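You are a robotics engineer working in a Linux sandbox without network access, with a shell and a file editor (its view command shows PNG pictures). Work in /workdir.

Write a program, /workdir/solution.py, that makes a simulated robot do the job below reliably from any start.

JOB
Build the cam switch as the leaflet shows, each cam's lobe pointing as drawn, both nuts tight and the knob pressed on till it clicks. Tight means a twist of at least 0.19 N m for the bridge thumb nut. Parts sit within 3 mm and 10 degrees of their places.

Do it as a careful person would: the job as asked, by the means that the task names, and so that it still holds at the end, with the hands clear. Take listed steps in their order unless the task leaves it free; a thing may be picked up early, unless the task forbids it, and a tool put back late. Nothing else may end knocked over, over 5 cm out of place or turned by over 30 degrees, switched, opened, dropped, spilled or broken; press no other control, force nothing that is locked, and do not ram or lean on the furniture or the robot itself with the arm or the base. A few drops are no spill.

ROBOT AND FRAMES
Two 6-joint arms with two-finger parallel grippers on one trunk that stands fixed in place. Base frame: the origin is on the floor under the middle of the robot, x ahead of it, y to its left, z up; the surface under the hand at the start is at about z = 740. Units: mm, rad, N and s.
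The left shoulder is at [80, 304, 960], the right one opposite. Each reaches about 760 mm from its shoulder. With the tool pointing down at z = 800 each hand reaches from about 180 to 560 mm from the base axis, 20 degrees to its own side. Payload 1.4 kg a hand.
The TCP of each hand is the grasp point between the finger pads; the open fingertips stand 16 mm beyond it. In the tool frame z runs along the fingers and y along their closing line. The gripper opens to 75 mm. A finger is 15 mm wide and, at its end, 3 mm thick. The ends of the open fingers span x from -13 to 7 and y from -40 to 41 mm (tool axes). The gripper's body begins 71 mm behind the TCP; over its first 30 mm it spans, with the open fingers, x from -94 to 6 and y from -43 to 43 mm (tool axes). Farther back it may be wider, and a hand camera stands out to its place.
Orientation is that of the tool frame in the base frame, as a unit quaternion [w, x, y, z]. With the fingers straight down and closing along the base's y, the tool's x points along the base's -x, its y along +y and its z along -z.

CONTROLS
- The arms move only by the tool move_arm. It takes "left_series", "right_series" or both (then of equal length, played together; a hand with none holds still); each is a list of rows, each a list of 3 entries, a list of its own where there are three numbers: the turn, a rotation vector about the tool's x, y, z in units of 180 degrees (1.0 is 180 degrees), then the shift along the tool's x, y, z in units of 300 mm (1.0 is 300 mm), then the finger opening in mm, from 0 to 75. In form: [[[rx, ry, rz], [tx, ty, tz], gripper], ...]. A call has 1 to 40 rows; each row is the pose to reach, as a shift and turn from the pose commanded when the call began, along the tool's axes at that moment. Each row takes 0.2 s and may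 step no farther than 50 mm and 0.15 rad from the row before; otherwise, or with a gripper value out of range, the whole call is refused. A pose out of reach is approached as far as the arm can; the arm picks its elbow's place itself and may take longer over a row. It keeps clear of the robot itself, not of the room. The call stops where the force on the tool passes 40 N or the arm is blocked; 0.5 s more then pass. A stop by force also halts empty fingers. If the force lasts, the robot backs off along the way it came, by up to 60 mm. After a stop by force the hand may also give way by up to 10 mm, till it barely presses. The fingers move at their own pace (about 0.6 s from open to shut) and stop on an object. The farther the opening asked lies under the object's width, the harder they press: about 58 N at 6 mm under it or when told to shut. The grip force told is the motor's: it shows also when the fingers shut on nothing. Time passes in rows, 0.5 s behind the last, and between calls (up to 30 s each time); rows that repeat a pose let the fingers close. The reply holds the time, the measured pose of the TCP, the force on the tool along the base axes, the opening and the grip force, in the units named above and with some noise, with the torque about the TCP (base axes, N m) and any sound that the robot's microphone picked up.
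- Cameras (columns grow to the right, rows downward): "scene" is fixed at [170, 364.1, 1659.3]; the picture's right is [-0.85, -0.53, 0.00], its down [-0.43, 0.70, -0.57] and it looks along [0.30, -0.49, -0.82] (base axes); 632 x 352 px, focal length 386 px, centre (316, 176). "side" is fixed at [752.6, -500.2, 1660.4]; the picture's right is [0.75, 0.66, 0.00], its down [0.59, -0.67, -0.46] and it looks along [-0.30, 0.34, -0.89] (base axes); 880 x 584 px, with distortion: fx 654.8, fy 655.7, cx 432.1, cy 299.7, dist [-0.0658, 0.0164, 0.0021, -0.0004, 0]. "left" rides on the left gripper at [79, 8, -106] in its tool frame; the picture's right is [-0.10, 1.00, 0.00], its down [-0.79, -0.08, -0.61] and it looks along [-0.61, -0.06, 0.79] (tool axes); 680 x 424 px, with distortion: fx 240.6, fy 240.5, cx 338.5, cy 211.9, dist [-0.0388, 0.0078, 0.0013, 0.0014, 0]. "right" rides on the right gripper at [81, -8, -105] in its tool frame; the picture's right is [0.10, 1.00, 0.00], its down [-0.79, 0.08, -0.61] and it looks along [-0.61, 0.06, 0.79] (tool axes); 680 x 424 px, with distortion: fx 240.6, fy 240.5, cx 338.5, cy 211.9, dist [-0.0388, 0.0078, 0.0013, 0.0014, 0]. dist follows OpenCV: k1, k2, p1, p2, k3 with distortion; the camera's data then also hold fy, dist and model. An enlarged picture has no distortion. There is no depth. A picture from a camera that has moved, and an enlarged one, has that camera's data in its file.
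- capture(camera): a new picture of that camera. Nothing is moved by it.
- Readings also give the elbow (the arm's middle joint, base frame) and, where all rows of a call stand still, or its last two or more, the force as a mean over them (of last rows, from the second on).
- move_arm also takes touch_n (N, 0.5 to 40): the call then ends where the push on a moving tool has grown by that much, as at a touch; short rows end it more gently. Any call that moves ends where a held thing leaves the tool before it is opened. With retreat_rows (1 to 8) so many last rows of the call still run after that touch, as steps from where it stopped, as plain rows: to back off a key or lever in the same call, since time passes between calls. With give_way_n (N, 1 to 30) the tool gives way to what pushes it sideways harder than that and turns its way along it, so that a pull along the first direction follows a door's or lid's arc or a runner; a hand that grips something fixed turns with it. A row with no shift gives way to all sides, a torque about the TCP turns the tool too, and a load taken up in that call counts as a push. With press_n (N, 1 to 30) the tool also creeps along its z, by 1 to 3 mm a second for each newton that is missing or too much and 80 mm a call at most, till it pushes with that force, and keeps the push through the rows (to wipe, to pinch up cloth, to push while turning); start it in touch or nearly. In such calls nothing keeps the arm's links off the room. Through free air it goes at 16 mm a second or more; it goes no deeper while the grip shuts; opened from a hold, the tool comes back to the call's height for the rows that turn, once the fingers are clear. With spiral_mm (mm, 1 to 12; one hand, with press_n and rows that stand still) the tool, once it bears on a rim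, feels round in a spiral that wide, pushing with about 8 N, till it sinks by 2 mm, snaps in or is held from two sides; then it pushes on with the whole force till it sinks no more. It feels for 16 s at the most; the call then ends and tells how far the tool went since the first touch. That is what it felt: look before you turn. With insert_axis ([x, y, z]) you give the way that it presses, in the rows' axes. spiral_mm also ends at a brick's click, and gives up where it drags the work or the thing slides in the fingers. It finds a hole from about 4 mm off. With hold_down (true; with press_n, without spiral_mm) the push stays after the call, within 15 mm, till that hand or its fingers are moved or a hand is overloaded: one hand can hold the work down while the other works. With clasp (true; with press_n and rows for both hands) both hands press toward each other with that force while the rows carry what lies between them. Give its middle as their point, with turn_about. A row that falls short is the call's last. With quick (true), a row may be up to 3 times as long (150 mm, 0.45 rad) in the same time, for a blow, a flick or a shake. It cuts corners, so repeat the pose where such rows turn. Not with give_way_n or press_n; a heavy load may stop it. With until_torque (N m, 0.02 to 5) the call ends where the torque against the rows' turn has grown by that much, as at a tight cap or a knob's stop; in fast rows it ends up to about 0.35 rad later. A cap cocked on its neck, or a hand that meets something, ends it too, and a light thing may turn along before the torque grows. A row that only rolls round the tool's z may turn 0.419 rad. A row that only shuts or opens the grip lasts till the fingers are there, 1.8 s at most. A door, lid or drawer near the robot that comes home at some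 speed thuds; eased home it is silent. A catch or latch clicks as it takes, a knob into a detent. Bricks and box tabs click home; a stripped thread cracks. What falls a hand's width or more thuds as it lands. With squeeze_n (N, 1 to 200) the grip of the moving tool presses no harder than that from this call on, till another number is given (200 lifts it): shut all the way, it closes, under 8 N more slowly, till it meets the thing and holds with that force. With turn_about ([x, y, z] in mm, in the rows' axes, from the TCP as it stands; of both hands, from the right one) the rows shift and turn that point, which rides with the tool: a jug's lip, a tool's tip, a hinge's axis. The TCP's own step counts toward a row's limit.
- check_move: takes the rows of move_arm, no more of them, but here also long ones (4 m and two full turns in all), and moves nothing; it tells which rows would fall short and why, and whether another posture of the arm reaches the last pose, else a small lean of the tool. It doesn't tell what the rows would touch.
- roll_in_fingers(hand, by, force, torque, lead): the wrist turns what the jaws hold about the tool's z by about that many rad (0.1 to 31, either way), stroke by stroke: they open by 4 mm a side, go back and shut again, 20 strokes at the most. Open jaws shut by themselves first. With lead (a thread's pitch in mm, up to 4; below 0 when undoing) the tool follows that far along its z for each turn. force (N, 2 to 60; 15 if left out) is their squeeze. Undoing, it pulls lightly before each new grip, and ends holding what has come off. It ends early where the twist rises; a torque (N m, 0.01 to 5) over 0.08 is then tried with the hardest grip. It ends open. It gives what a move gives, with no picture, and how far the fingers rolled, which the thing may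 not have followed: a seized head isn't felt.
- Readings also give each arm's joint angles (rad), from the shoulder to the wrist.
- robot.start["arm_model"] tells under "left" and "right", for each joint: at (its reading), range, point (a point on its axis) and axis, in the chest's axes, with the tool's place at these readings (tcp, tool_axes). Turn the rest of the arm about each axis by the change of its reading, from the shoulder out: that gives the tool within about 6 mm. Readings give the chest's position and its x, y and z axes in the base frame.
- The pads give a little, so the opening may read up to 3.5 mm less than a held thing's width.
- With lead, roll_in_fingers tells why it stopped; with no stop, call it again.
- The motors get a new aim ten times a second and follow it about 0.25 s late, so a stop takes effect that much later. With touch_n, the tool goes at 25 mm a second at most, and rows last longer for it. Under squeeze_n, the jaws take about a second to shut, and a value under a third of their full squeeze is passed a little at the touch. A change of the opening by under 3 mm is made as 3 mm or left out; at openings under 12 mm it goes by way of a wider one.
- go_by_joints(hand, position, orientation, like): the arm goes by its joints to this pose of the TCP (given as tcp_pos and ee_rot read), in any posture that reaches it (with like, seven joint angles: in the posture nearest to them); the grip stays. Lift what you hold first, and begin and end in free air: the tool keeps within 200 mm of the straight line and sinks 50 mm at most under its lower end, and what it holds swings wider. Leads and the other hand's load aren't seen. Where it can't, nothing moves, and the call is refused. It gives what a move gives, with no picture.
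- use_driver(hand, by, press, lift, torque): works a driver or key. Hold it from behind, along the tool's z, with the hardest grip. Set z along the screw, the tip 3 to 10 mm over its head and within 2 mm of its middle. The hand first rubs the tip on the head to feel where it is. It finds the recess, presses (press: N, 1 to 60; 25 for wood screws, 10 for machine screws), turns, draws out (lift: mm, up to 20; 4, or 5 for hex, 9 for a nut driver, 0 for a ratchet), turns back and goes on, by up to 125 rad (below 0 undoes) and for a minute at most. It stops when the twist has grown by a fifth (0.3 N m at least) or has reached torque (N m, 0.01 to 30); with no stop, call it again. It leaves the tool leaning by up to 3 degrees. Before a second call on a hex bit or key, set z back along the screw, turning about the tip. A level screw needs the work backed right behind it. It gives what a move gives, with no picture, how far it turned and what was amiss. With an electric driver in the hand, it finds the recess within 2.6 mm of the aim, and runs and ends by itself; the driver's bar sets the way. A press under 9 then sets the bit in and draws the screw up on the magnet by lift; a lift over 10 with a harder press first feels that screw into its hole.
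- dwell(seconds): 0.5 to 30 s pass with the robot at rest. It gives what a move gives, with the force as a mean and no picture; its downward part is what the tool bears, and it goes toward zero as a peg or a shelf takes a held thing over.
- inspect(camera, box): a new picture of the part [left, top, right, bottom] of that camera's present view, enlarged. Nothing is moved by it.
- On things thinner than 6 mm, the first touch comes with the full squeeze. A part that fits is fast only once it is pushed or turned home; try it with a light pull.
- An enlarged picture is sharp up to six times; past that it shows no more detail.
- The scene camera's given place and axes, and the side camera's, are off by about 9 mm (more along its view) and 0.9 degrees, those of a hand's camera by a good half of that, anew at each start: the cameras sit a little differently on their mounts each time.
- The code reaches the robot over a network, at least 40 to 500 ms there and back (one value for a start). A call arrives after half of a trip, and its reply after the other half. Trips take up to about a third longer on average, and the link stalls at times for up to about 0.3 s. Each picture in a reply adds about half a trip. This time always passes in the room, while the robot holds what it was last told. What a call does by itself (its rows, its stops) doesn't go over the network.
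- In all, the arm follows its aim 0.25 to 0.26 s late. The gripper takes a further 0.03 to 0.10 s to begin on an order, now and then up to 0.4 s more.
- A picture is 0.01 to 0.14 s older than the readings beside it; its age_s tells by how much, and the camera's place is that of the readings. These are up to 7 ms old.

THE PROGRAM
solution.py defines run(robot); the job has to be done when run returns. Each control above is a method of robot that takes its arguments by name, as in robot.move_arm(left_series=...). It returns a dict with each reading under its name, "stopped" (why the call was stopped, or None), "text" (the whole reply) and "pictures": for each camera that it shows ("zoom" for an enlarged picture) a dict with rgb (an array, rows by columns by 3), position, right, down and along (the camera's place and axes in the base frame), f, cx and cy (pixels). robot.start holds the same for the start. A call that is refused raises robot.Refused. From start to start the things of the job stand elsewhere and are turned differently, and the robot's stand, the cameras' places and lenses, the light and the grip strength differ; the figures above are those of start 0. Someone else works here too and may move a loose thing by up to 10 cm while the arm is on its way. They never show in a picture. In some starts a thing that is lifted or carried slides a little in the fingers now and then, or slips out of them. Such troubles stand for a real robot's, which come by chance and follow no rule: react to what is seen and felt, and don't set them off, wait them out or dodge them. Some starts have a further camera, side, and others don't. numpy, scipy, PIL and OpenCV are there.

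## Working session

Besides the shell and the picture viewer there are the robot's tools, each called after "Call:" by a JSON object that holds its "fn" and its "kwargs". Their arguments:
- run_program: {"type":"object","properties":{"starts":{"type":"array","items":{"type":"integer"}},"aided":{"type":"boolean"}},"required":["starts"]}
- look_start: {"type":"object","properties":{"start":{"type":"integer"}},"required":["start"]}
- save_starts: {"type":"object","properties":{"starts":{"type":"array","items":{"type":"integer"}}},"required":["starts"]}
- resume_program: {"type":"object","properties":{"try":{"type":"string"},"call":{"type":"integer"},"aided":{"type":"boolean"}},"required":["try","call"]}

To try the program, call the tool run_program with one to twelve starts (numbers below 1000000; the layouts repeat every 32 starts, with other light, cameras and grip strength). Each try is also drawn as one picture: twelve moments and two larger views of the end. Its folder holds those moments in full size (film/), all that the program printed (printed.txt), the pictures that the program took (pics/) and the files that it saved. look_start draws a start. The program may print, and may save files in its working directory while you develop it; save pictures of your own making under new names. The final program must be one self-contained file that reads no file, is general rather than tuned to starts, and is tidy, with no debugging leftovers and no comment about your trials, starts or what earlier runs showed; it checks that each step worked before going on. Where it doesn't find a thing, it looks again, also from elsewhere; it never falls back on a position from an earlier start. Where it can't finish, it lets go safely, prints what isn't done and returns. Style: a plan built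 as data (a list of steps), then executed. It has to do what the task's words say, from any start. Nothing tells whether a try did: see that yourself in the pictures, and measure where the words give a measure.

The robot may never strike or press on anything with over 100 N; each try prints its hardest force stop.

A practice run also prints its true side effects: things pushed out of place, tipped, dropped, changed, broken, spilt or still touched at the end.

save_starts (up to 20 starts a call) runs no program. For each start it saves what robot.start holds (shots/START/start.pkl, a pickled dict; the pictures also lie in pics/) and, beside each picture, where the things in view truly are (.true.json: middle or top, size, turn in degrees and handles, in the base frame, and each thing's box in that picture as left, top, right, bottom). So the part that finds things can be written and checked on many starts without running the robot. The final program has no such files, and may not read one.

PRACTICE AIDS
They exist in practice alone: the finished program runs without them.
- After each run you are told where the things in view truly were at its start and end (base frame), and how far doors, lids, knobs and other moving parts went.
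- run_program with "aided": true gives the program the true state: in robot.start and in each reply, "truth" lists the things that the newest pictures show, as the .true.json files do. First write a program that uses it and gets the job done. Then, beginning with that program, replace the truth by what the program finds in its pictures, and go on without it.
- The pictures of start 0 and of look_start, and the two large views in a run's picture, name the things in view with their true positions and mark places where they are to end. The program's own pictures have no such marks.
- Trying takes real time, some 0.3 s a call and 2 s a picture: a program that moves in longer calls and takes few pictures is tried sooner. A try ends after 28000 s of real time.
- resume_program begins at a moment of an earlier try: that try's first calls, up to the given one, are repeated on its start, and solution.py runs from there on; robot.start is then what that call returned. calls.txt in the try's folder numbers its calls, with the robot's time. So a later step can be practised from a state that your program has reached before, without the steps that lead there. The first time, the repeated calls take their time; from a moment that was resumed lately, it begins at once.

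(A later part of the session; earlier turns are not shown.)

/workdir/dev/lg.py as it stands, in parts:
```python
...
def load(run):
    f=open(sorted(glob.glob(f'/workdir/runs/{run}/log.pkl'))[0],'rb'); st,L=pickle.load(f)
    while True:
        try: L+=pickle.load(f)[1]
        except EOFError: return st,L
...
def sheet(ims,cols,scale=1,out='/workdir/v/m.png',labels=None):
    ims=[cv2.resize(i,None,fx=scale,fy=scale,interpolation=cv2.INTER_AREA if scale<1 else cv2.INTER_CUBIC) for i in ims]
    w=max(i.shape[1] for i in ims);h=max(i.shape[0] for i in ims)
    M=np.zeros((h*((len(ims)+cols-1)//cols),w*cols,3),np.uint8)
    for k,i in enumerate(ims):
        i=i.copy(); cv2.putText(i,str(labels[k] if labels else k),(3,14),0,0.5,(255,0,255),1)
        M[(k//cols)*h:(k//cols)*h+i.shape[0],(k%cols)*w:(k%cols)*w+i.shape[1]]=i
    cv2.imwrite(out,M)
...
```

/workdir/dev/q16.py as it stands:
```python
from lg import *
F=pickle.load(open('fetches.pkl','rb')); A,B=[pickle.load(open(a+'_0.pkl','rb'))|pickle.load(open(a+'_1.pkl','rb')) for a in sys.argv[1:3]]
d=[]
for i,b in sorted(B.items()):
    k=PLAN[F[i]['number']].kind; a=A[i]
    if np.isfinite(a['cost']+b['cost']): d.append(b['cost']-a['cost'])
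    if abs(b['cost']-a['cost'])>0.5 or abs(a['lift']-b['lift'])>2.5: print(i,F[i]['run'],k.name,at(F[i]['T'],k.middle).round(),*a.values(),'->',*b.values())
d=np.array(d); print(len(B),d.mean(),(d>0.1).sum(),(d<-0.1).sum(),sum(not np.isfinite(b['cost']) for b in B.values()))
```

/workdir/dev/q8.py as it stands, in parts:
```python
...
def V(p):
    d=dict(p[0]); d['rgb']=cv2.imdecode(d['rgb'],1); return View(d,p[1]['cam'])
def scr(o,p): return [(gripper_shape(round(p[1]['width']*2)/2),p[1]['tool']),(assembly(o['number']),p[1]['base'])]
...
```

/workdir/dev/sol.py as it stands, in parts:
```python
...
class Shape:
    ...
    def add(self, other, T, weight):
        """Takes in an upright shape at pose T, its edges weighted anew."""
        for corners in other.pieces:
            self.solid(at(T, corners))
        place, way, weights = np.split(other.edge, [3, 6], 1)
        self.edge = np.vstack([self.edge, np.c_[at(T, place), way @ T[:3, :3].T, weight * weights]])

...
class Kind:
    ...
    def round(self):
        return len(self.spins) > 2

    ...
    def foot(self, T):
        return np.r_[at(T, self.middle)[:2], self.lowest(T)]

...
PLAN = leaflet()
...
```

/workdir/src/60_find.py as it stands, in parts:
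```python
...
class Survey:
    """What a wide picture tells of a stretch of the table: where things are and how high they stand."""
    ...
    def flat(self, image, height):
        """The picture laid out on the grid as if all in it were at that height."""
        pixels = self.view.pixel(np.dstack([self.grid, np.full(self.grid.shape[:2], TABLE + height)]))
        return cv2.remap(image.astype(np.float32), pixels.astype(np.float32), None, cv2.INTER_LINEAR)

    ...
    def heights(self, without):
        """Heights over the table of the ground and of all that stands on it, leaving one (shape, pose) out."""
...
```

```bash
cd /workdir && cat src/60_find.py src/70_grips.py; cat dev/q17.py
```

```text
# ---------------------------------------------------------------- finding parts

CELL = 2.0
BOARD, CLUTTER = 8.0, 28.0  # heights of the boards, and the most that a loose thing reaches, over the table
LEAFLET_SLOPE = 2.2


def tones_of(view):
    red, green, blue = np.moveaxis(np.log(view.image + 6), -1, 0)
    return np.dstack([(red + green + blue) / 3, red - blue, green - (red + blue) / 2])


def silhouette(view, shape, T, grow=1):
    mask = np.zeros(view.size[::-1], np.uint8)
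    for corners in shape.pieces:
        local = at(inv(view.camera) @ T, corners)
        if local[:, 2].min() > 5:
            cv2.fillConvexPoly(mask, cv2.convexHull(view.project(local).round().astype(np.int32)), 1)
    return cv2.dilate(mask, np.ones((2 * grow + 1,) * 2, np.uint8)) > 0


def rectangles(mask, known):
    """A mask of rectangular things, filled in where it is not known."""
    solid = ndimage.binary_closing(ndimage.binary_opening(mask & known, np.ones((4, 4))), np.ones((9, 9)))
    whole = np.zeros(mask.shape, np.uint8)
    for outline in cv2.findContours(np.uint8(solid), cv2.RETR_EXTERNAL, cv2.CHAIN_APPROX_SIMPLE)[0]:
        cv2.fillConvexPoly(whole, cv2.boxPoints(cv2.minAreaRect(outline)).round().astype(np.int32), 1)
    return (whole > 0) & (mask | ~known)


class Survey:
    """What a wide picture tells of a stretch of the table: where things are and how high they stand."""

    def __init__(self, view, screens, middle):
        self.view, self.screens, self.middle = view, screens, middle
        self.origin = np.array([190, middle - 340])
        self.grid = self.origin + CELL * np.stack(np.mgrid[:295, :340], -1)
        self.hidden = np.any([silhouette(view, *screen, 3) for screen in screens], axis=0)
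        tones = tones_of(view)
        self.table_tone = np.median(self.flat(tones, 0)[self.flat(~self.hidden, 0) > 0], axis=0)
        self.tones = tones - self.table_tone

    def flat(self, image, height):
        """The picture laid out on the grid as if all in it were at that height."""
        pixels = self.view.pixel(np.dstack([self.grid, np.full(self.grid.shape[:2], TABLE + height)]))
        return cv2.remap(image.astype(np.float32), pixels.astype(np.float32), None, cv2.INTER_LINEAR)

    def spots(self, kind):
        """Places that have the kind's colour over about its area, the likeliest first."""
        alike = (norm((self.tones - kind.tone) / kind.tolerance, axis=-1) < 1.9) & ~self.hidden
        mask = ndimage.binary_fill_holes(ndimage.binary_closing(self.flat(alike, 13) > 0.5))
        mask = ndimage.binary_opening(mask, np.ones((4, 4)))
        (labels, count), depth = ndimage.label(mask), CELL * ndimage.distance_transform_edt(mask)
        spots = []
        for label in range(1, count + 1):
            cells, depths = self.grid[labels == label], depth[labels == label]
            share, place = len(cells) * CELL ** 2 / kind.area, cells[depths > 0.6 * depths.max()].mean(0)
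            thin = np.log(8 / min(8, depths.max()))
            if 0.12 < share < 6 and place[0] < 700:
                spots.append((max(abs(np.log(share)), 0.5) + 2 * thin + place[0] / 500, np.r_[place, TABLE + 13]))
        return [place for _, place in sorted(spots, key=lambda spot: spot[0])]

    def outlines(self, kind):
        """Places where the edges of a long part are met, the best first. Bare metal has no colour to go by."""
        view, eye, fits, places = self.view, self.view.camera[:3, 3], [], []
        turns = [yaw @ roll for yaw in rz(np.arange(0, 180, 5)) for roll in rx([0, -13, 13])]
        for x, y in product((330, 480, 620), (-150, 0, 150)):
            place = np.array([x, self.middle + y, TABLE + 13])
            guesses = search(kind.shape, [pose(place - R @ kind.middle, R) for R in turns], view,
                             95 * view.f / norm(place - eye), 1, self.screens)
            fits += [fit([(kind.shape, view)], T, (4, 3), self.screens, [30] * 3 + [12] * 3) for T in guesses[:4]]
        for T, score in sorted(fits, key=score_of, reverse=True):
            sight = at(T, kind.middle) - eye
            place = eye + sight * (TABLE + 13 - eye[2]) / sight[2]
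            if score > 0.45 and place[0] < 690 and all(norm(place - other) > 25 for other in places):
                places.append(place)
        return places

    def places(self, kind):
        return self.outlines(kind)[:3] + self.spots(kind)[:3] if kind.long else self.spots(kind)[:6]

    def heights(self, without):
        """Heights over the table of the ground and of all that stands on it, leaving one (shape, pose) out."""
        bright, warm, green = np.moveaxis(cv2.blur(self.tones, (3, 3)), -1, 0)
        unknown = self.hidden | silhouette(self.view, *without, 3)
        usual, usual_without = (cv2.medianBlur(np.uint8(np.clip(image * 100 + 128, 0, 255)), 61) / 100 - 1.28
                                for image in (bright, bright * ~unknown))
        darkest = np.maximum(np.minimum(usual, usual_without) - 0.33, -0.6)
        brightest = np.where(warm > 0.1, ndimage.maximum_filter(usual, 61) + 0.07, usual + 0.09)
        bare = (np.abs(green) < 0.07) & (warm > -0.1) & (warm < 0.24) & (bright > darkest) & (bright < brightest)
        thing = ndimage.binary_closing(ndimage.binary_opening(~bare & ~unknown, np.ones((4, 4))), np.ones((7, 7)))
        bare &= ~ndimage.binary_dilation(thing, iterations=3) & ~unknown
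        ground = BOARD * rectangles(self.flat(warm, BOARD) > 0.075, self.flat(bare, BOARD) > 0.5)
        top, standing = ground.copy(), np.ones(ground.shape, bool)
        for height in np.arange(4, CLUTTER + 1, 4):
            standing &= (height <= ground) | (self.flat(thing, height) > 0.5)
            top[standing] = np.maximum(top[standing], height)
        leaflet = ndimage.binary_closing((top > ground) & (self.grid[..., 0] > 660), np.ones((5, 5)))
        leaflet = ndimage.binary_opening(ndimage.binary_fill_holes(leaflet), np.ones((18, 18)))
        return ground, top + LEAFLET_SLOPE * CELL * np.cumsum(np.maximum.accumulate(leaflet, 0), 0)

    def cells(self, points):
        index = ((points[..., :2] - self.origin) / CELL).round().astype(int)
        return tuple(np.moveaxis(np.clip(index, 0, np.array(self.grid.shape[:2]) - 1), -1, 0))

    def surroundings(self, kind, T):
        """Heights round a part, as a function of the offset from its foot."""
        ground, top = self.heights((kind.shape, T))
        eye, middle = self.view.camera[:3, 3], at(T, kind.middle)
        corners = at(T, kind.shape.corners)
        low = corners[corners[:, 2] < corners[:, 2].min() + 1]
        for support in (0, BOARD):
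            place = eye + (middle - eye) * (TABLE + support - eye[2]) / (kind.lowest(T) - eye[2])
            if ground[self.cells(place + (low - middle) * 0.8)].mean() < 0.4 * BOARD:
                break
        top = ndimage.maximum_filter(top, 3) - support
        return lambda offsets: top[self.cells(place + offsets)]


def bare_table(offsets):
    return np.zeros(offsets.shape[:-1])


def has_colour(kind, view, T, table_tone):
    inner = at(T, kind.middle + 0.6 * (kind.shape.corners - kind.middle))
    pixels = view.pixel(inner)
    x, y = pixels[view.inside(pixels)].round().astype(int).T
    return len(x) > 3 and norm((np.median(tones_of(view)[y, x], 0) - table_tone - kind.tone) / kind.tolerance) < 3.5


def recognise(kind, view, place, radius, screens):
    """Tries every way that the part may lie or lean near a place. Gives the best pose and its score."""
    scale = view.f / norm(place - view.camera[:3, 3])
    angles = np.radians([10] if kind.long else [20, 38])
    leans = [turn(angle * np.r_[way, 0]) for angle in angles for way in ring(1, 8)]
    yaws = rz(np.arange(0, 360, 4 if kind.long else 12))
    headings = yaws[:1] if kind.round else yaws
    groups = [(0, headings), (0.02, [a @ b for a in leans for b in headings])]  # (doubt, turns)
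    groups += [(0.03 if face[2, 2] < -0.9 else 0.05, yaws @ face) for face, _ in kind.faces[1:]]
    found = []
    for doubt, turns in groups:
        guesses = [pose(place - R @ kind.middle, R) for R in turns]
        for T in search(kind.shape, guesses, view, radius * scale, max(2, round(scale / 1.7)), screens)[:4]:
            T, score = kind.fit(view, T, (9, 5, 3, 3), screens, [30] * 3 + [12] * 3)
            found.append((T, min(score, view.least_met(kind.shape, T, screens) + 0.15) - doubt))
        if max([score for _, score in found], default=0) > 0.8:
            break
    return max(found, key=score_of, default=(None, 0))


# ---------------------------------------------------------------- choosing grips
# Every choice has a cost that stands for its risk; what cannot be done costs inf.

REST_SPOTS = [(345, y, TABLE) for y in (-170, 0, 170)]
REST_COST = 2.0
HOVER = 14.0
MOST_LEAN = 52
LEAST_SLACK = 0.02
STROKE_STEP = 5  # degrees
TIP_CORNERS = np.array([(7, 0, 16), (-5, 0, 16)]) - PAD
WOBBLES = np.array([about(PAD, R) for R in (rx(0), rx(8), rx(-8), rz(10), rz(-10))])
WOBBLE_COSTS = np.array([0, 0.7, 0.7, 0.7, 0.7])


@cache
def gripper_points(opening):
    return gripper_shape(opening, True).samples(5, 5)


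@cache
def assembly(count):
    """The base with the parts of the first so many steps on it. They have some play, so their edges count less."""
    shape = base_shape()
    for step in PLAN[:count]:
        shape.add(step.kind.shape, step.seat, 0.2)
    return shape


@cache
def skyline(count):
    return assembly(count).samples(9, np.array([2.5, 2.5, 1e3]))


def reach_cost(hand, tools, least_slack=LEAST_SLACK):
    cost = np.full(tools.shape[:-2], np.inf)
    upright = lean(tools) < MOST_LEAN
    slack = hand.slack(tools[upright])
    cost[upright] = np.where(slack > least_slack, np.maximum(0, 0.6 - 3 * slack), np.inf)
    return cost


def rise(tools, opening, floor):
    """How far tools have to rise to clear a floor; what lies farther from the tips keeps more distance."""
    local = gripper_points(round(opening))
    points = local @ tools[:, :3, :3].transpose(0, 2, 1) + tools[:, None, :3, 3]
    return (floor(points) - points[..., 2] + 0.06 * (16 - local[:, 2])).max(1, initial=-np.inf)


def floor_round(hand, foot, surroundings):
    """The height to keep over, as a function of the place, near a part that has its foot there."""
    def floor(points):
        x, y, _ = np.moveaxis(np.abs(at(inv(hand.base), points)), -1, 0)
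        base = BASE_HEIGHT + np.select([(x < 68) & (y < 28), (x < 75) & (y < 45)], [104, 16], -50)
        return np.maximum(foot[2] + surroundings(points - foot), base)
    return floor


def floor_at_base(points):
    """The same in the base's frame, with the posts left out."""
    return np.where((np.abs(points[..., :2]) < [85, 55]).all(-1), PLATE_TOP, CLUTTER)


def upward(tools):
    """The steepest way out of a grip: square to the closing line."""
    way = UP - tools[..., 2, 1, None] * tools[..., :3, 1]
    return way / np.maximum(norm(way, axis=-1, keepdims=True), 1e-6)


def grasps(hand, kind, T, tools, later, surroundings):
    """Rates tool poses, indexed [..., jaw, roll], for taking a part at pose T.

    Gives their costs, the poses raised clear of the floor, and the openings to come with."""
    floor = floor_round(hand, kind.foot(T), surroundings)
    width, half, cost = (np.broadcast_to(data, tools.shape[:-2]).copy() for data in kind.jaw_data)
    cost += later + reach_cost(hand, tools) + np.maximum(0, lean(tools) - 25) / 50 + 1.5 * tools[..., 2, 1] ** 2
    cost[cost > np.sort(cost, axis=None)[:1200][-1]] = np.inf
    tools, openings = tools.copy(), width + 16
    for size in np.unique(width[np.isfinite(cost)]):
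        some = np.isfinite(cost) & (width == size)
        way = upward(tools[some])
        shut, tight, roomy, wide = (rise(tools[some], size + 2 * gap, floor) / way[:, 2] for gap in (0, 4.5, 8, 12))
        lift = np.maximum(np.maximum(shut, tight) + 1, 0)
        tips = TIP_CORNERS @ tools[some][:, :3, :3].transpose(0, 2, 1) @ way[..., None]
        overlap = half[some] - lift - tips.min((1, 2))
        cost[some] += np.where(overlap > 2.5, 0.15 * np.maximum(0, 7 - overlap), np.inf)
        cost[some] += 0.6 * (roomy > lift) + 0.2 * (wide > lift) + 0.05 * np.maximum(0, lift - 4)
        openings[some] -= 7 * (roomy > lift)
        tools[some] = shifted(tools[some], way * (lift - np.clip(6.5 - overlap, 0, 2.5))[:, None])
    return cost, tools, openings


def knocks(hand, kind, T, surroundings):
    """Whether a part at pose T would swing against something as the fingers shut, by spin and row of the grips."""
    foot, swings = kind.foot(T), kind.grips[:, 0] @ inv(kind.grips[kind.held_as, 0])
    corners = np.array([[at(spun @ swing, kind.shape.corners) for swing in swings] for spun in T @ kind.spins])
    return floor_round(hand, foot, surroundings)(corners).max(-1) > foot[2] + 12


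@cache
def rests_of(kind):
    """The poses in which a part may be set down on the table, and by how much it may lean there."""
    rests = [(kind.lying(np.array(spot, float), yaw @ face), play) for spot in REST_SPOTS
             for yaw in rz(np.arange(0, 360, 30)) for face, play in kind.faces if play]
    return tuple(np.array(column) for column in zip(*rests))


@cache
def rest_costs(hand, kind):
    return np.array([grasps(hand, kind, T, T @ kind.grips, 0, bare_table)[0] for T in rests_of(kind)[0]])


def seatings(hand, number, grips, width, least_slack=LEAST_SLACK):
    """Rates grips for seating a step's part, with the part's face and the posts in sight.

    The least slack is that over the posts. Gives costs and the heights to let go at, by spin and grip."""
    step = PLAN[number]
    tools = step.seat @ step.kind.spins[:, None] @ grips
    cost = reach_cost(hand, hand.base @ tools)
    cost += reach_cost(hand, hand.base @ shifted(tools, UP * (step.travel + 2 * HOVER)), least_slack)
    edge_on = np.degrees(np.arccos(-tools[..., 2, :3] @ unit(PAD - hand.mount[:3, 3])))
    hiding = step.kind.radius + 35 - norm((tools @ hand.mount)[..., :2, 3] - step.seat[:2, 3], axis=-1)
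    cost += np.maximum(0, lean(tools) - 20) / 25 + (np.maximum(0, edge_on - 60) + np.maximum(0, hiding)) / 8
    cost[cost > np.sort(cost, axis=None)[:400][-1]] = np.inf
    some, drop = np.isfinite(cost), np.full(cost.shape, step.stop)
    for opening in (width + 2.5, width + 13):
        shape, low = gripper_shape(round(opening * 2) / 2, True), []
        for T in inv(tools[some]):
            enter, leave = shape.crossings(at(T, skyline(number)), T[:3, 2], 0.8)
            low.append(-np.min(enter, where=enter < leave, initial=np.inf))
        drop[some] = np.max([drop[some], low, rise(tools[some], opening, floor_at_base)], axis=0)
    return np.where(drop <= step.most_drop, cost + drop / 20, np.inf), drop


def best_stroke(hands, step, worth):
    """The hand and the run of grips with which it works a round part on its post best.

    The less lean the better; worth says how much a long turn counts against that."""
    angles, tilts, options = np.arange(75, -76, -STROKE_STEP), np.arange(0, 45, 3), []
    half = len(angles) // 2
    for hand in hands:
        seat = hand.base @ step.seat
        outward = heading(seat[:3, 3] - hand.chain.foot) - heading(seat[:3, 0])
        grips = pose([0, 0, 11.5], rz(angles) @ pointing(outward, tilts)[:, None]) @ pose(-PAD)
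        free = np.minimum(*(hand.slack(shifted(seat, UP * height) @ grips) for height in (0, step.stop + 1))) > 0.04
        free[:, half] &= hand.slack(shifted(seat, UP * (step.travel + HOVER)) @ grips[:, half]) > 0
        for tilt, run, count in zip(tilts, grips, np.cumprod((free & free[:, ::-1])[:, half:], 1).sum(1)):
            if count > 4:
                options.append((tilt / 25 + worth / count, hand, run[half - count + 1:half + count]))
    if not options:
        raise Trouble(f"the {step.kind.name} cannot be reached on its post")
    return min(options, key=lambda option: option[0])[1:]


class Route:
    """The cost that is left once a hand has a step's part in some grip, with rests on the table if need be."""

    def __init__(self, hands, number):
        self.hands, self.number, self.kind = hands, number, PLAN[number].kind
        kind, plays = self.kind, rests_of(self.kind)[1][:, None, None]
        self.seated, self.released, self.doubts, self.left = {}, {}, {}, {}
        for hand in hands:
            self.seated[hand] = np.array([seatings(hand, number, grips, width)[0].min(0)
                                          for grips, (width,) in zip(kind.grips, kind.jaw_data[0])])
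            tipped = [np.where(abs(tip) <= plays, np.roll(rest_costs(hand, kind), tip // 6, -1) + abs(tip) / 40, np.inf)
                      for tip in range(-24, 25, 6)]
            self.released[hand], self.doubts[hand] = np.min(tipped, axis=0), 0
        self.solve()

    def solve(self):
        """Works back from the seat, allowing one more rest each time."""
        self.from_rest = np.full(len(rests_of(self.kind)[0]), np.inf)
        for _ in range(5):
            for hand in self.hands:
                by_rest = (self.released[hand] + self.from_rest[:, None, None]).min(0)
                self.left[hand] = (np.minimum(self.seated[hand], by_rest) + self.doubts[hand])[self.kind.held_as]
            onward = [(rest_costs(hand, self.kind) + self.left[hand]).min((1, 2)) for hand in self.hands]
            self.from_rest = REST_COST + np.min(onward, axis=0)

    def doubt(self, hand):
        """Makes the hand's present grip and those like it dearer, so that no way is gone over and over."""
        grips = (self.kind.spins @ hand.grip)[:, None, None]
        apart = norm((grips - self.kind.grips) @ [*PAD, 1], axis=-1) / 20 + 4 * angles(self.kind.grips, grips)
        self.doubts[hand] += np.maximum(0, 1 - apart.min(0))
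        self.solve()

    def grasp(self, hand, T, surroundings, tried, near=None):
        """The best way to take the part at pose T, as (cost, tool pose, opening).

        It keeps away from the tool poses that were tried in vain, and close to the one given as near."""
        tools = (T @ self.kind.spins)[:, None, None, None] @ self.kind.grips @ WOBBLES[:, None, None]
        later = self.left[hand] + WOBBLE_COSTS[:, None, None] + (0 if near is None else 0.5 * angles(tools, near))
        if self.kind.swings:
            later = later + 1.5 * knocks(hand, self.kind, T, surroundings)[:, None, :, None]
        for other in tried:
            apart = norm(tools[..., :3, 3] - other[:3, 3], axis=-1)
            later = later + np.maximum(0, 1 - 1.5 * angles(tools, other) - apart / 100)
        cost, tools, openings = grasps(hand, self.kind, T, tools, later, surroundings)
        best = np.unravel_index(cost.argmin(), cost.shape)
        return cost[best], tools[best], openings[best]

    def seating(self, hand):
        """The best way to seat the held part, as (cost, spin, height over the seat to let go at)."""
        cost, drop = seatings(hand, self.number, hand.grip[None], hand.width + 2, -0.05)
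        return cost.min(), self.kind.spins[cost.argmin()], drop.flat[cost.argmin()]

    def resting(self, hand):
        """The best way to set the held part down, as (cost, tool pose, pose it will lie in).

        Where none leads on to the seat, it is laid down anyhow."""
        kind, tool = self.kind, pose([345, hand.sign * 170, TABLE], pointing(0, 10))
        lift = max(TABLE - kind.lowest(tool @ inv(hand.grip)), *rise(tool[None], hand.width + 12, lambda points: TABLE))
        options = [(1e3, shifted(tool, UP * lift), None)]
        spun = kind.spins @ hand.grip
        grip = spun[np.argmax(np.abs(spun[:, 1, 1]))] if kind.round else hand.grip
        for rest, play, later in zip(*rests_of(kind), self.from_rest):
            if np.isfinite(later):
                tools = rest @ grip @ pose(PAD) @ pose(R=ry(np.arange(-play, play + 1, 6))) @ pose(-PAD)
                parts = tools @ inv(grip)
                tips = np.degrees(np.arccos(np.clip((parts @ inv(rest))[:, 2, 2], -1, 1)))
                tools = shifted(tools, np.outer([TABLE - kind.lowest(T) for T in parts], UP))
                fall = np.maximum(rise(tools, hand.width + 12, floor_round(hand, kind.foot(rest), bare_table)), 0)
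                cost = later + reach_cost(hand, tools) + tips / 40 + np.maximum(0, lean(tools) - 25) / 50
                cost += np.where(fall < 8, np.maximum(fall - 3, 0) / 5, np.inf)
                options.append((cost.min(), shifted(tools, np.outer(fall, UP))[cost.argmin()], rest))
        return min(options, key=lambda option: option[0])


from q13 import *
ims=[]
for i in map(int,sys.argv[1:]):
    o=F[i]; kind=PLAN[o['number']].kind; w=V(o['wide']); sv=Survey(w,scr(o,o['wide']),w.camera[1,3]); T=o['T']
    sur=sv.surroundings(kind,T); g=np.stack(np.mgrid[-100:100:0.5,-100:100:0.5],-1); h=sur(np.dstack([g,0*g[...,0]])); foot=kind.foot(T)
    im=cv2.applyColorMap(np.uint8(np.clip((h+8)*7,0,255)),cv2.COLORMAP_JET)
    px=((at(T,kind.shape.corners)[:,:2]-foot[:2]+100)*2)[:,::-1].astype(np.int32); cv2.polylines(im,[cv2.convexHull(px)],True,(255,255,255),1)
    P=np.dstack([g+foot[:2],np.full(g.shape[:2],foot[2])]); ph=cv2.remap(np.ascontiguousarray(w.rgb[...,::-1]),w.pixel(P).astype(np.float32),None,cv2.INTER_LINEAR)
    ims+=[im[::-1,::-1],ph[::-1,::-1]]; print(i,foot,h.min())
sheet(ims,4,0.9)
```

```bash
cd /workdir/dev && cat q13.py; cat src_037/60_find.py | sed -n 70,95p
```

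```text
# replay the grasp choices: q13.py OUT PART [kind]
from q8 import *
F=pickle.load(open('fetches.pkl','rb'))
class R0:
    def __init__(s,st): s.start=st
H={};RT={}
def setup(o):
    if o['run'] not in H:
        H.clear(); RT.clear(); rest_costs.cache_clear(); H[o['run']]=[Hand(R0(o['st']),s) for s in('left','right')]
    hands=H[o['run']]
    for h,s in zip(hands,o['state']['hands']): vars(h).update(s)
    if o['number'] not in RT: RT[o['number']]=Route(hands,o['number'])
    kind=PLAN[o['number']].kind; w=V(o['wide'])
    return hands,RT[o['number']],kind,Survey(w,scr(o,o['wide']),w.camera[1,3]).surroundings(kind,o['T'])
def which(kind,T,tool):
    tools=(T@kind.spins)[:,None,None,None]@kind.grips@WOBBLES[:,None,None]
    d=norm((tools@[*PAD,1])[...,:3]-at(tool,PAD),axis=-1)/100+angles(tools,tool)
    i=np.unravel_index(d.argmin(),d.shape); return i[1],i[2]//2,(at(tool,PAD)-at(tools[i],PAD))[2]
def best(o,shift=np.zeros(3),su=None):
    hands,route,kind,sur=su or setup(o); T=shifted(o['T'],shift)
    hand,c,tool,op=min([(h,*route.grasp(h,T,sur,[])) for h in hands],key=lambda x:x[1])
    w,j,lift=which(kind,T,tool)
    return dict(side=hand.side,cost=round(float(c),2),wob=int(w),jaw=int(j),lift=round(float(lift),1),lean=round(float(lean(tool))),slack=round(float(hand.slack(tool)),2),cam=round(float((tool@hand.mount)[2,3]-kind.lowest(T))))
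if __name__=='__main__':
    runs=sorted({o['run'] for o in F})[int(sys.argv[2])::2]; out={}
    for i,o in enumerate(F):
        if o['run'] in runs and o['T'] is not None and (len(sys.argv)<4 or PLAN[o['number']].kind.name==sys.argv[3]): out[i]=best(o)
    pickle.dump(out,open(f'{sys.argv[1]}_{sys.argv[2]}.pkl','wb'))
    def places(self, kind):
        return self.outlines(kind)[:3] + self.spots(kind)[:3] if kind.long else self.spots(kind)[:6]

    def heights(self, without=None):
        """Heights over the table of the ground and of all that stands on it, leaving one (shape, pose) out."""
        bright, warm, green = np.moveaxis(cv2.blur(self.tones, (3, 3)), -1, 0)
        contrast = bright - cv2.medianBlur(np.uint8(np.clip(bright * 100 + 128, 0, 255)), 61) / 100 + 1.28
        bare = (np.abs(green) < 0.07) & (warm > -0.1) & (warm < 0.24) & (bright > -0.6) & (contrast > -0.33)
        bare &= (contrast < 0.09) | ((warm > 0.1) & (bright < 0.38))
        unknown = self.hidden | (silhouette(self.view, *without, 3) if without else False)
        thing = ndimage.binary_closing(ndimage.binary_opening(~bare & ~unknown, np.ones((4, 4))), np.ones((7, 7)))
        bare &= ~ndimage.binary_dilation(thing, iterations=3)
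        nearest = ndimage.distance_transform_edt(~bare | unknown, return_distances=False, return_indices=True)
        board = ndimage.binary_opening((warm > 0.075)[tuple(nearest)], np.ones((9, 9)))
        ground = BOARD * (self.flat(board, BOARD) > 0.5)
        top, standing = ground.copy(), np.ones(ground.shape, bool)
        for height in np.arange(4, CLUTTER + 1, 4):
            standing &= (height <= ground) | (self.flat(thing, height) > 0.5)
            top[standing] = np.maximum(top[standing], height)
        leaflet = ndimage.binary_closing((top > ground) & (self.grid[..., 0] > 660), np.ones((5, 5)))
        leaflet = ndimage.binary_opening(ndimage.binary_fill_holes(leaflet), np.ones((18, 18)))
        return ground, top + LEAFLET_SLOPE * CELL * np.cumsum(np.maximum.accumulate(leaflet, 0), 0)

    def cells(self, points):
        index = ((points[..., :2] - self.origin) / CELL).round().astype(int)
        return tuple(np.moveaxis(np.clip(index, 0, np.array(self.grid.shape[:2]) - 1), -1, 0))
```

```bash
cd /workdir/dev && cat > q19.py <<'E'
from q13 import *
import textwrap,re
old=open('src_037/60_find.py').read()
a=old.index('    def heights'); b=old.index('    def cells')
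ns=dict(globals()); exec(textwrap.dedent(old[a:b]),ns); old_h=ns['heights']
rows=[];ims=[]
seen=set()
for i,o in enumerate(F):
    if o['T'] is None: continue
    kind=PLAN[o['number']].kind; w=V(o['wide']); key=(o['run'],round(w.camera[1,3]/100))
    if key in seen: continue
    seen.add(key)
    sv=Survey(w,scr(o,o['wide']),w.camera[1,3])
    g1,t1=old_h(sv,(kind.shape,o['T'])); g2,t2=sv.heights((kind.shape,o['T']))
    a1,a2=(t1>40).sum()*4/100,(t2>40).sum()*4/100
    f1=sv.grid[...,0][t1>40].min() if a1 else 0; f2=sv.grid[...,0][t2>40].min() if a2 else 0
    rows.append((i,o['run'],key[1],a1,a2,f1,f2))
    if abs(a1-a2)>25:
        print(rows[-1])
        if len(ims)<12:
            ph=sv.flat(np.ascontiguousarray(w.rgb[...,::-1]),0).astype(np.uint8)
            ims+=[x[::-1,::-1] for x in (ph,cv2.applyColorMap(np.uint8(np.clip(t1*3,0,255)),2),cv2.applyColorMap(np.uint8(np.clip(t2*3,0,255)),2))]
r=np.array([x[3:] for x in rows]); print(len(r),(r[:,0]>0).sum(),(r[:,1]>0).sum(),r.mean(0))
if ims: sheet(ims,6,0.8)
E
time python3 q19.py
```

```text
(0, '031_start52', 2, np.float64(0.0), np.float64(41.8), 0, np.float64(722.0))
(47, '033_start54', -3, np.float64(104.92), np.float64(64.36), np.float64(698.0), np.float64(704.0))
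(60, '033_start54', 0, np.float64(51.64), np.float64(131.88), np.float64(714.0), np.float64(700.0))
(79, '033_start56', 3, np.float64(178.48), np.float64(84.56), np.float64(666.0), np.float64(688.0))
(81, '033_start56', -2, np.float64(56.08), np.float64(0.0), np.float64(690.0), 0)
(97, '033_start57', -3, np.float64(74.28), np.float64(35.64), np.float64(702.0), np.float64(712.0))
(123, '033_start58', 3, np.float64(100.44), np.float64(59.88), np.float64(698.0), np.float64(702.0))
(128, '033_start58', -2, np.float64(125.6), np.float64(43.32), np.float64(688.0), np.float64(700.0))
(192, '033_start78', 0, np.float64(26.36), np.float64(0.0), np.float64(714.0), 0)
(199, '033_start81', -2, np.float64(26.4), np.float64(0.0), np.float64(714.0), 0)
(213, '033_start82', 2, np.float64(75.76), np.float64(38.08), np.float64(666.0), np.float64(714.0))
(289, '035_start61', -3, np.float64(30.24), np.float64(0.0), np.float64(708.0), 0)
(303, '035_start62', 2, np.float64(0.0), np.float64(39.0), 0, np.float64(694.0))
(305, '035_start62', 3, np.float64(42.64), np.float64(73.8), np.float64(666.0), np.float64(666.0))
(306, '035_start62', -3, np.float64(73.24), np.float64(47.88), np.float64(708.0), np.float64(722.0))
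(321, '035_start63', 1, np.float64(89.84), np.float64(52.16), np.float64(700.0), np.float64(708.0))
(323, '035_start63', -4, np.float64(112.16), np.float64(62.84), np.float64(696.0), np.float64(708.0))
(332, '035_start63', 3, np.float64(201.44), np.float64(164.0), np.float64(666.0), np.float64(666.0))
(374, '035_start66', -2, np.float64(0.0), np.float64(37.12), 0, np.float64(724.0))
(389, '035_start67', 3, np.float64(0.0), np.float64(88.28), 0, np.float64(688.0))
(408, '035_start68', -3, np.float64(80.56), np.float64(48.0), np.float64(690.0), np.float64(692.0))
(427, '035_start70', -3, np.float64(154.2), np.float64(118.96), np.float64(674.0), np.float64(708.0))
(443, '035_start71', 3, np.float64(80.04), np.float64(51.24), np.float64(698.0), np.float64(700.0))
(445, '035_start71', -2, np.float64(131.64), np.float64(80.92), np.float64(692.0), np.float64(698.0))
(476, '037_start116', 2, np.float64(41.52), np.float64(0.0), np.float64(716.0), 0)
(500, '037_start118', -3, np.float64(95.48), np.float64(61.96), np.float64(702.0), np.float64(698.0))
(554, '037_start90', -1, np.float64(36.48), np.float64(0.0), np.float64(694.0), 0)
(565, '037_start91', 1, np.float64(28.08), np.float64(0.0), np.float64(702.0), 0)
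(581, '037_start94', 2, np.float64(89.76), np.float64(47.04), np.float64(688.0), np.float64(702.0))
(583, '037_start94', -3, np.float64(48.4), np.float64(17.56), np.float64(706.0), np.float64(736.0))
(609, '037_start95', 3, np.float64(242.36), np.float64(204.88), np.float64(666.0), np.float64(666.0))
(632, '037_start96', -2, np.float64(0.0), np.float64(67.08), 0, np.float64(710.0))
99 73 74 [ 57.08  49.   515.13 526.59]
real	0m32.637s
user	0m31.390s
sys	0m2.509s
```

View /workdir/v/m.png

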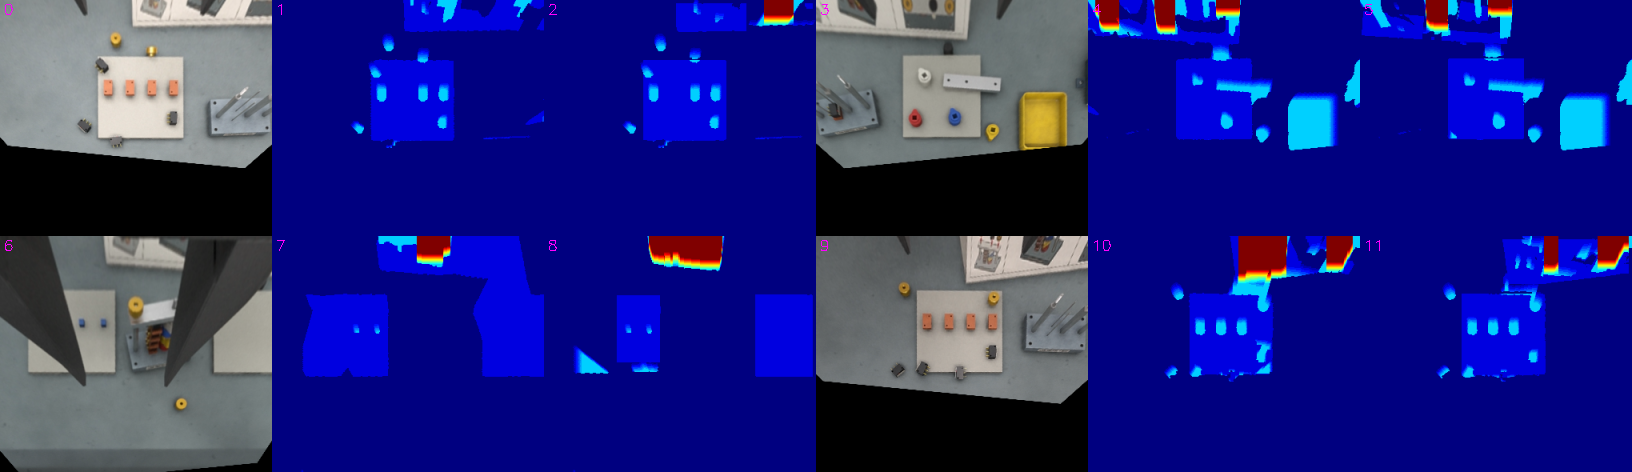

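```bash
cd /workdir && ls shots | head -40 | tr '\n' ' '; python3 - <<'E'
import json,glob,numpy as np
for s in range(0,32):
    fs=glob.glob(f'/workdir/shots/{s}/**/*.true.json',recursive=True)
    seen={}
    for f in fs:
        d=json.load(open(f)); d=d if isinstance(d,list) else d.get('things',d)
        for t in d: seen[t.get('name')]=t
    if s==0: print(list(seen))
    for n,t in seen.items():
        if any(k in n for k in('leaf','board','mat','card','sheet','stand')): print(s,n,{k:v for k,v in t.items() if k not in('name','box')})
E
```

```text
0 1 10 11 12 13 14 15 16 17 18 19 2 20 21 22 23 24 25 26 27 28 29 3 30 31 4 5 6 7 8 9 ['cam switch base', 'fibre barrier', 'lever switch', 'red cam', 'yellow cam', 'blue cam', 'white cam', 'switch bridge', 'bridge thumb nut']
```

```bash
cd /workdir/dev && cat > q20.py <<'E'
from q13 import *
import textwrap,re
new=open('../src/60_find.py').read()
a=new.index('    def heights'); b=new.index('    def cells')
ns=dict(globals()); exec(textwrap.dedent(new[a:b]).replace('(top > ground) & (self.grid','(top > 0) & (self.grid'),ns); alt=ns['heights']
ims=[];seen=set();k=0
for i,o in enumerate(F):
    if o['T'] is None: continue
    kind=PLAN[o['number']].kind; w=V(o['wide']); key=(o['run'],round(w.camera[1,3]/100))
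    if key in seen or kind.foot(o['T'])[0]<655: continue
    seen.add(key)
    sv=Survey(w,scr(o,o['wide']),w.camera[1,3])
    g1,t1=sv.heights((kind.shape,o['T'])); g2,t2=alt(sv,(kind.shape,o['T']))
    print(k,i,o['run'],kind.name,kind.foot(o['T']).round()); k+=1
    if len(ims)<48:
        ph=sv.flat(np.ascontiguousarray(w.rgb[...,::-1]),0).astype(np.uint8)
        ims+=[x[::-1,::-1][:150] for x in (ph,cv2.applyColorMap(np.uint8(np.clip(t1*3,0,255)),2),cv2.applyColorMap(np.uint8(np.clip(t2*3,0,255)),2))]
sheet(ims,6,0.8)
E
time python3 q20.py
```

```text
0 12 031_start52 bridge [ 656. -341.  737.]
1 14 031_start52 bridge [ 658. -335.  741.]
2 18 031_start52 thumb nut [669. 269. 737.]
3 59 033_start54 thumb nut [662. 112. 735.]
4 78 033_start55 knob [ 662. -211.  738.]
5 123 033_start58 switch [703. 372. 738.]
6 143 033_start69 thumb nut [658. 312. 735.]
7 172 033_start77 switch [670. 426. 736.]
8 186 033_start78 blue cam [668. -70. 738.]
9 218 033_start82 yellow cam [ 672. -365.  737.]
10 241 033_start84 bridge [ 657. -341.  737.]
11 251 033_start84 thumb nut [669. 269. 738.]
12 258 035_start59 switch [660. 246. 739.]
13 269 035_start59 knob [ 664. -320.  747.]
14 317 035_start62 bridge [ 662. -308.  738.]
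15 347 035_start64 switch [666. 110. 736.]
16 420 035_start68 bridge [695.  57. 781.]
17 473 037_start104 thumb nut [655. 283. 735.]
18 475 037_start104 knob [ 664. -152.  737.]
19 488 037_start116 bridge [ 657. -341.  737.]
20 497 037_start116 bridge [ 680. -338.  738.]
21 512 037_start118 thumb nut [663. 111. 734.]
22 513 037_start118 thumb nut [662. 110. 736.]
23 572 037_start91 switch [661. 245. 739.]
24 593 037_start94 bridge [ 661. -306.  739.]
25 624 037_start96 switch [664. 111. 737.]
real	0m15.635s
user	0m14.967s
sys	0m1.248s
```

View /workdir/v/m.png

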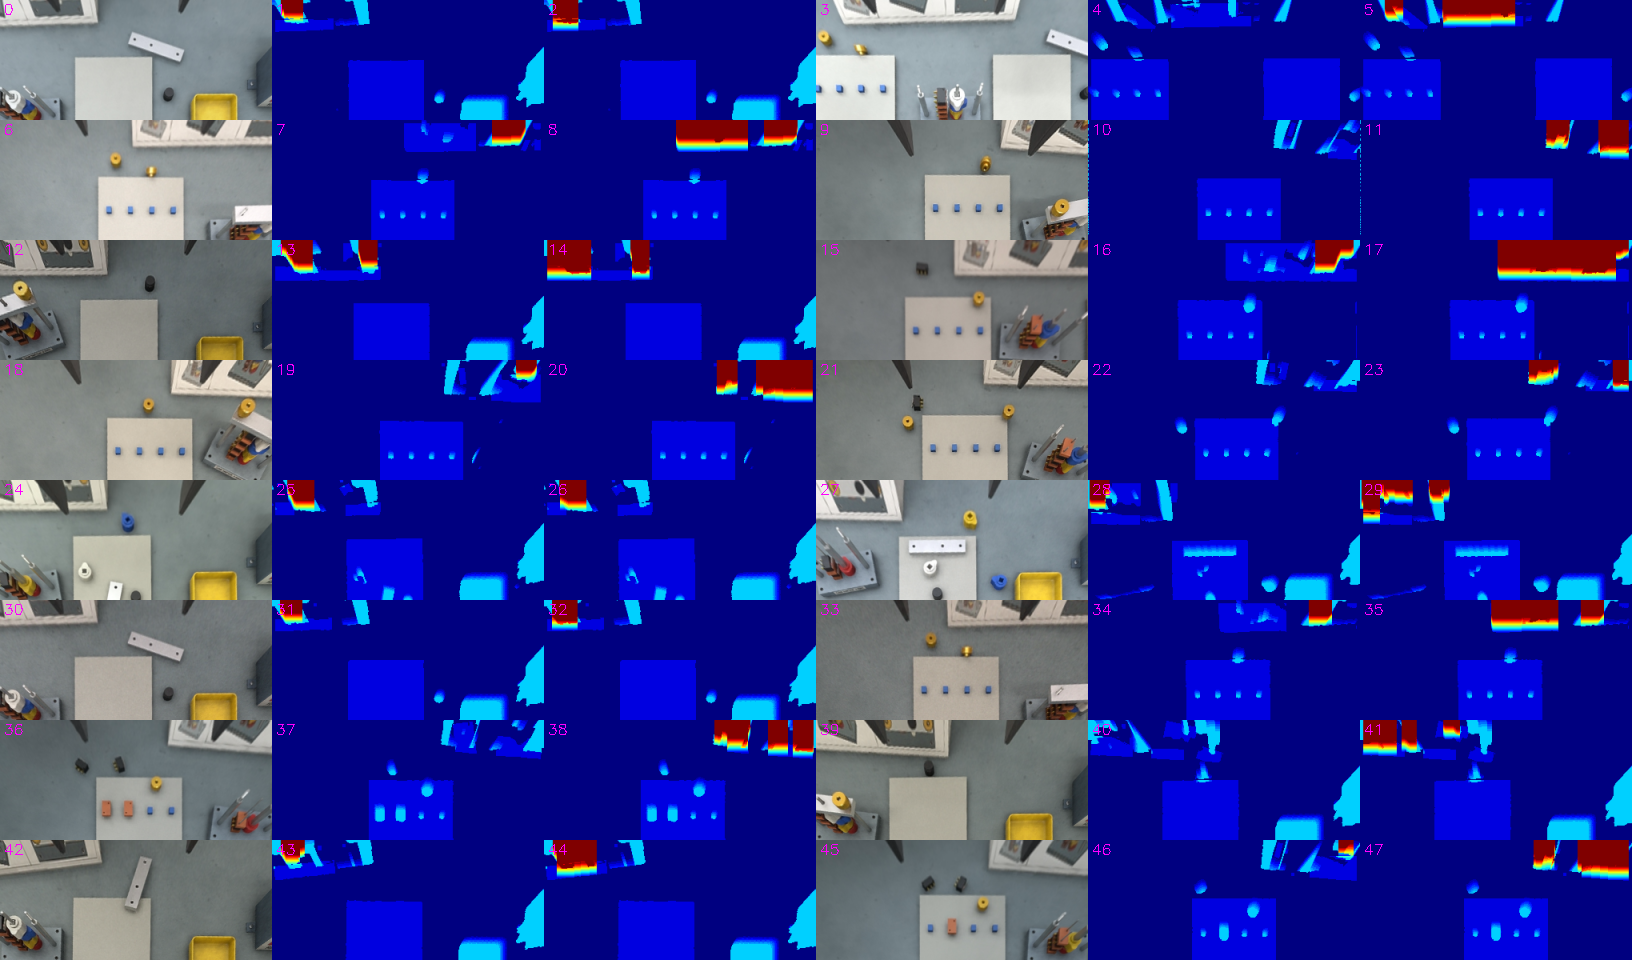

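```bash
cd /workdir/dev && sed -i "s/'(top > 0) \& (self.grid'/'((top > 0) | (self.flat(bright * ~unknown, 0) > 0.2)) \& (self.grid'/" q20.py && grep -n replace q20.py && python3 q20.py >/dev/null
```

```text
5:ns=dict(globals()); exec(textwrap.dedent(new[a:b]).replace('(top > ground) & (self.grid','((top > 0) | (self.flat(bright * ~unknown, 0) > 0.2)) & (self.grid'),ns); alt=ns['heights']
```

View /workdir/v/m.png

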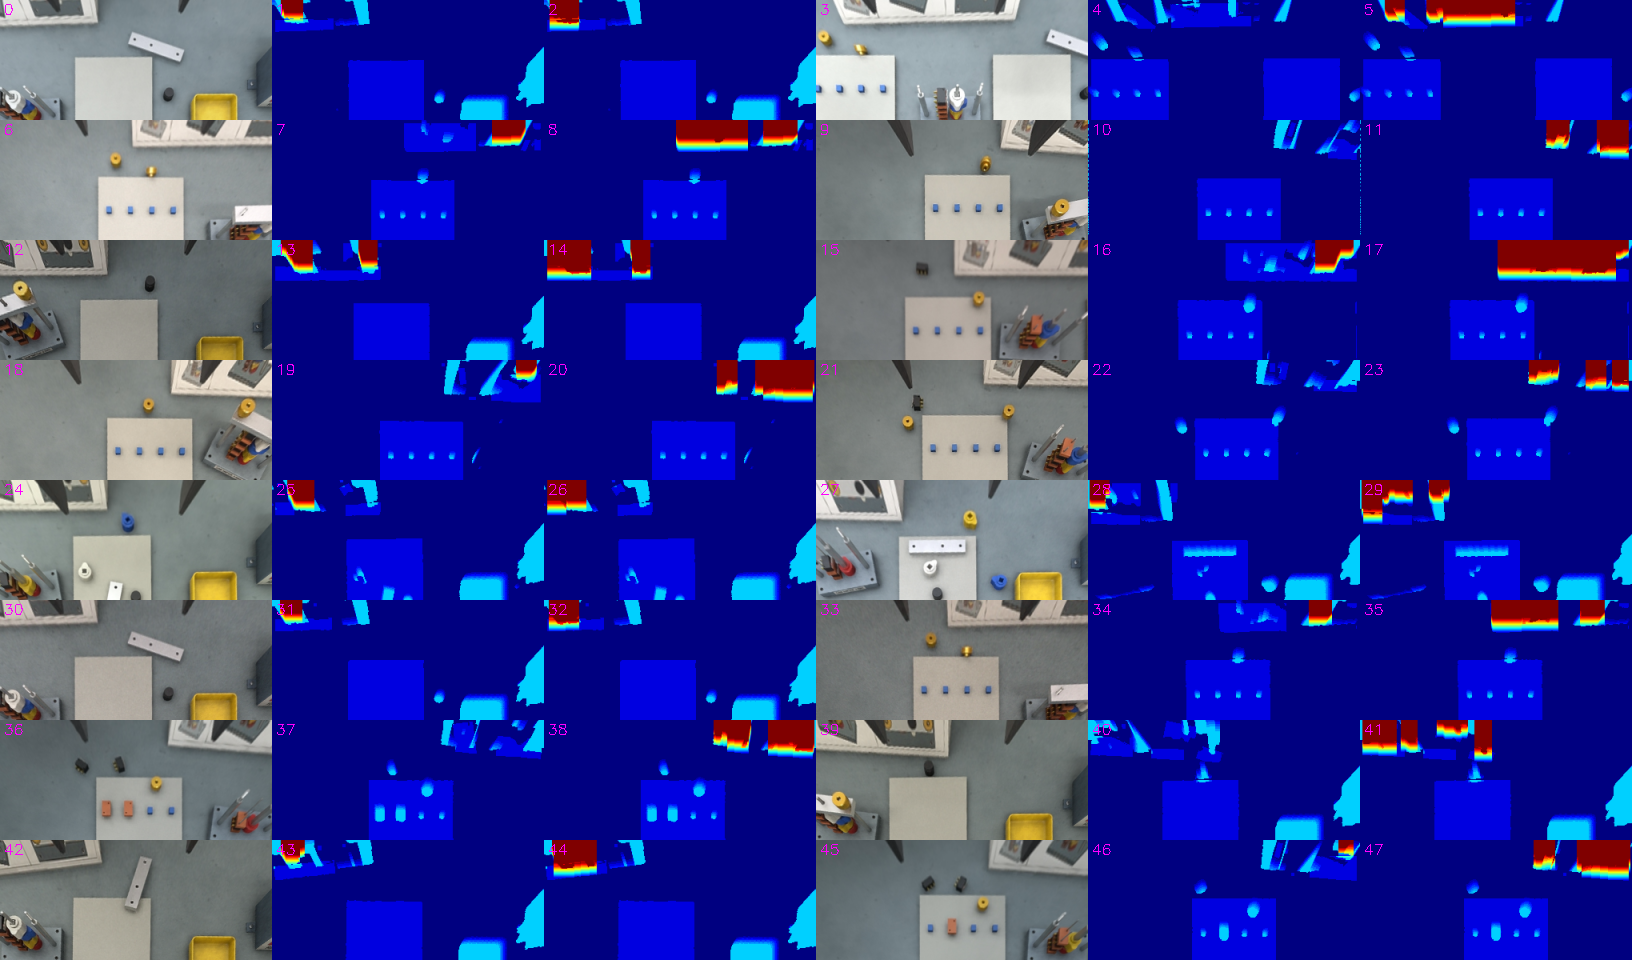

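```bash
cd /workdir && sed -i 's/ndimage.binary_closing((top > ground) \& (self.grid/ndimage.binary_closing((top > 0) \& (self.grid/' src/60_find.py && grep -n "leaflet =" src/60_find.py && dev/build.sh && cd dev && (python3 q13.py gf 0 & python3 q13.py gf 1; wait) && python3 q16.py ge gf
```

```text
98:        leaflet = ndimage.binary_closing((top > 0) & (self.grid[..., 0] > 660), np.ones((5, 5)))
99:        leaflet = ndimage.binary_opening(ndimage.binary_fill_holes(leaflet), np.ones((18, 18)))
Still running in the background as job /tmp/bash_jobs.1000/7711cd2a9a28 (pid 13563).
```

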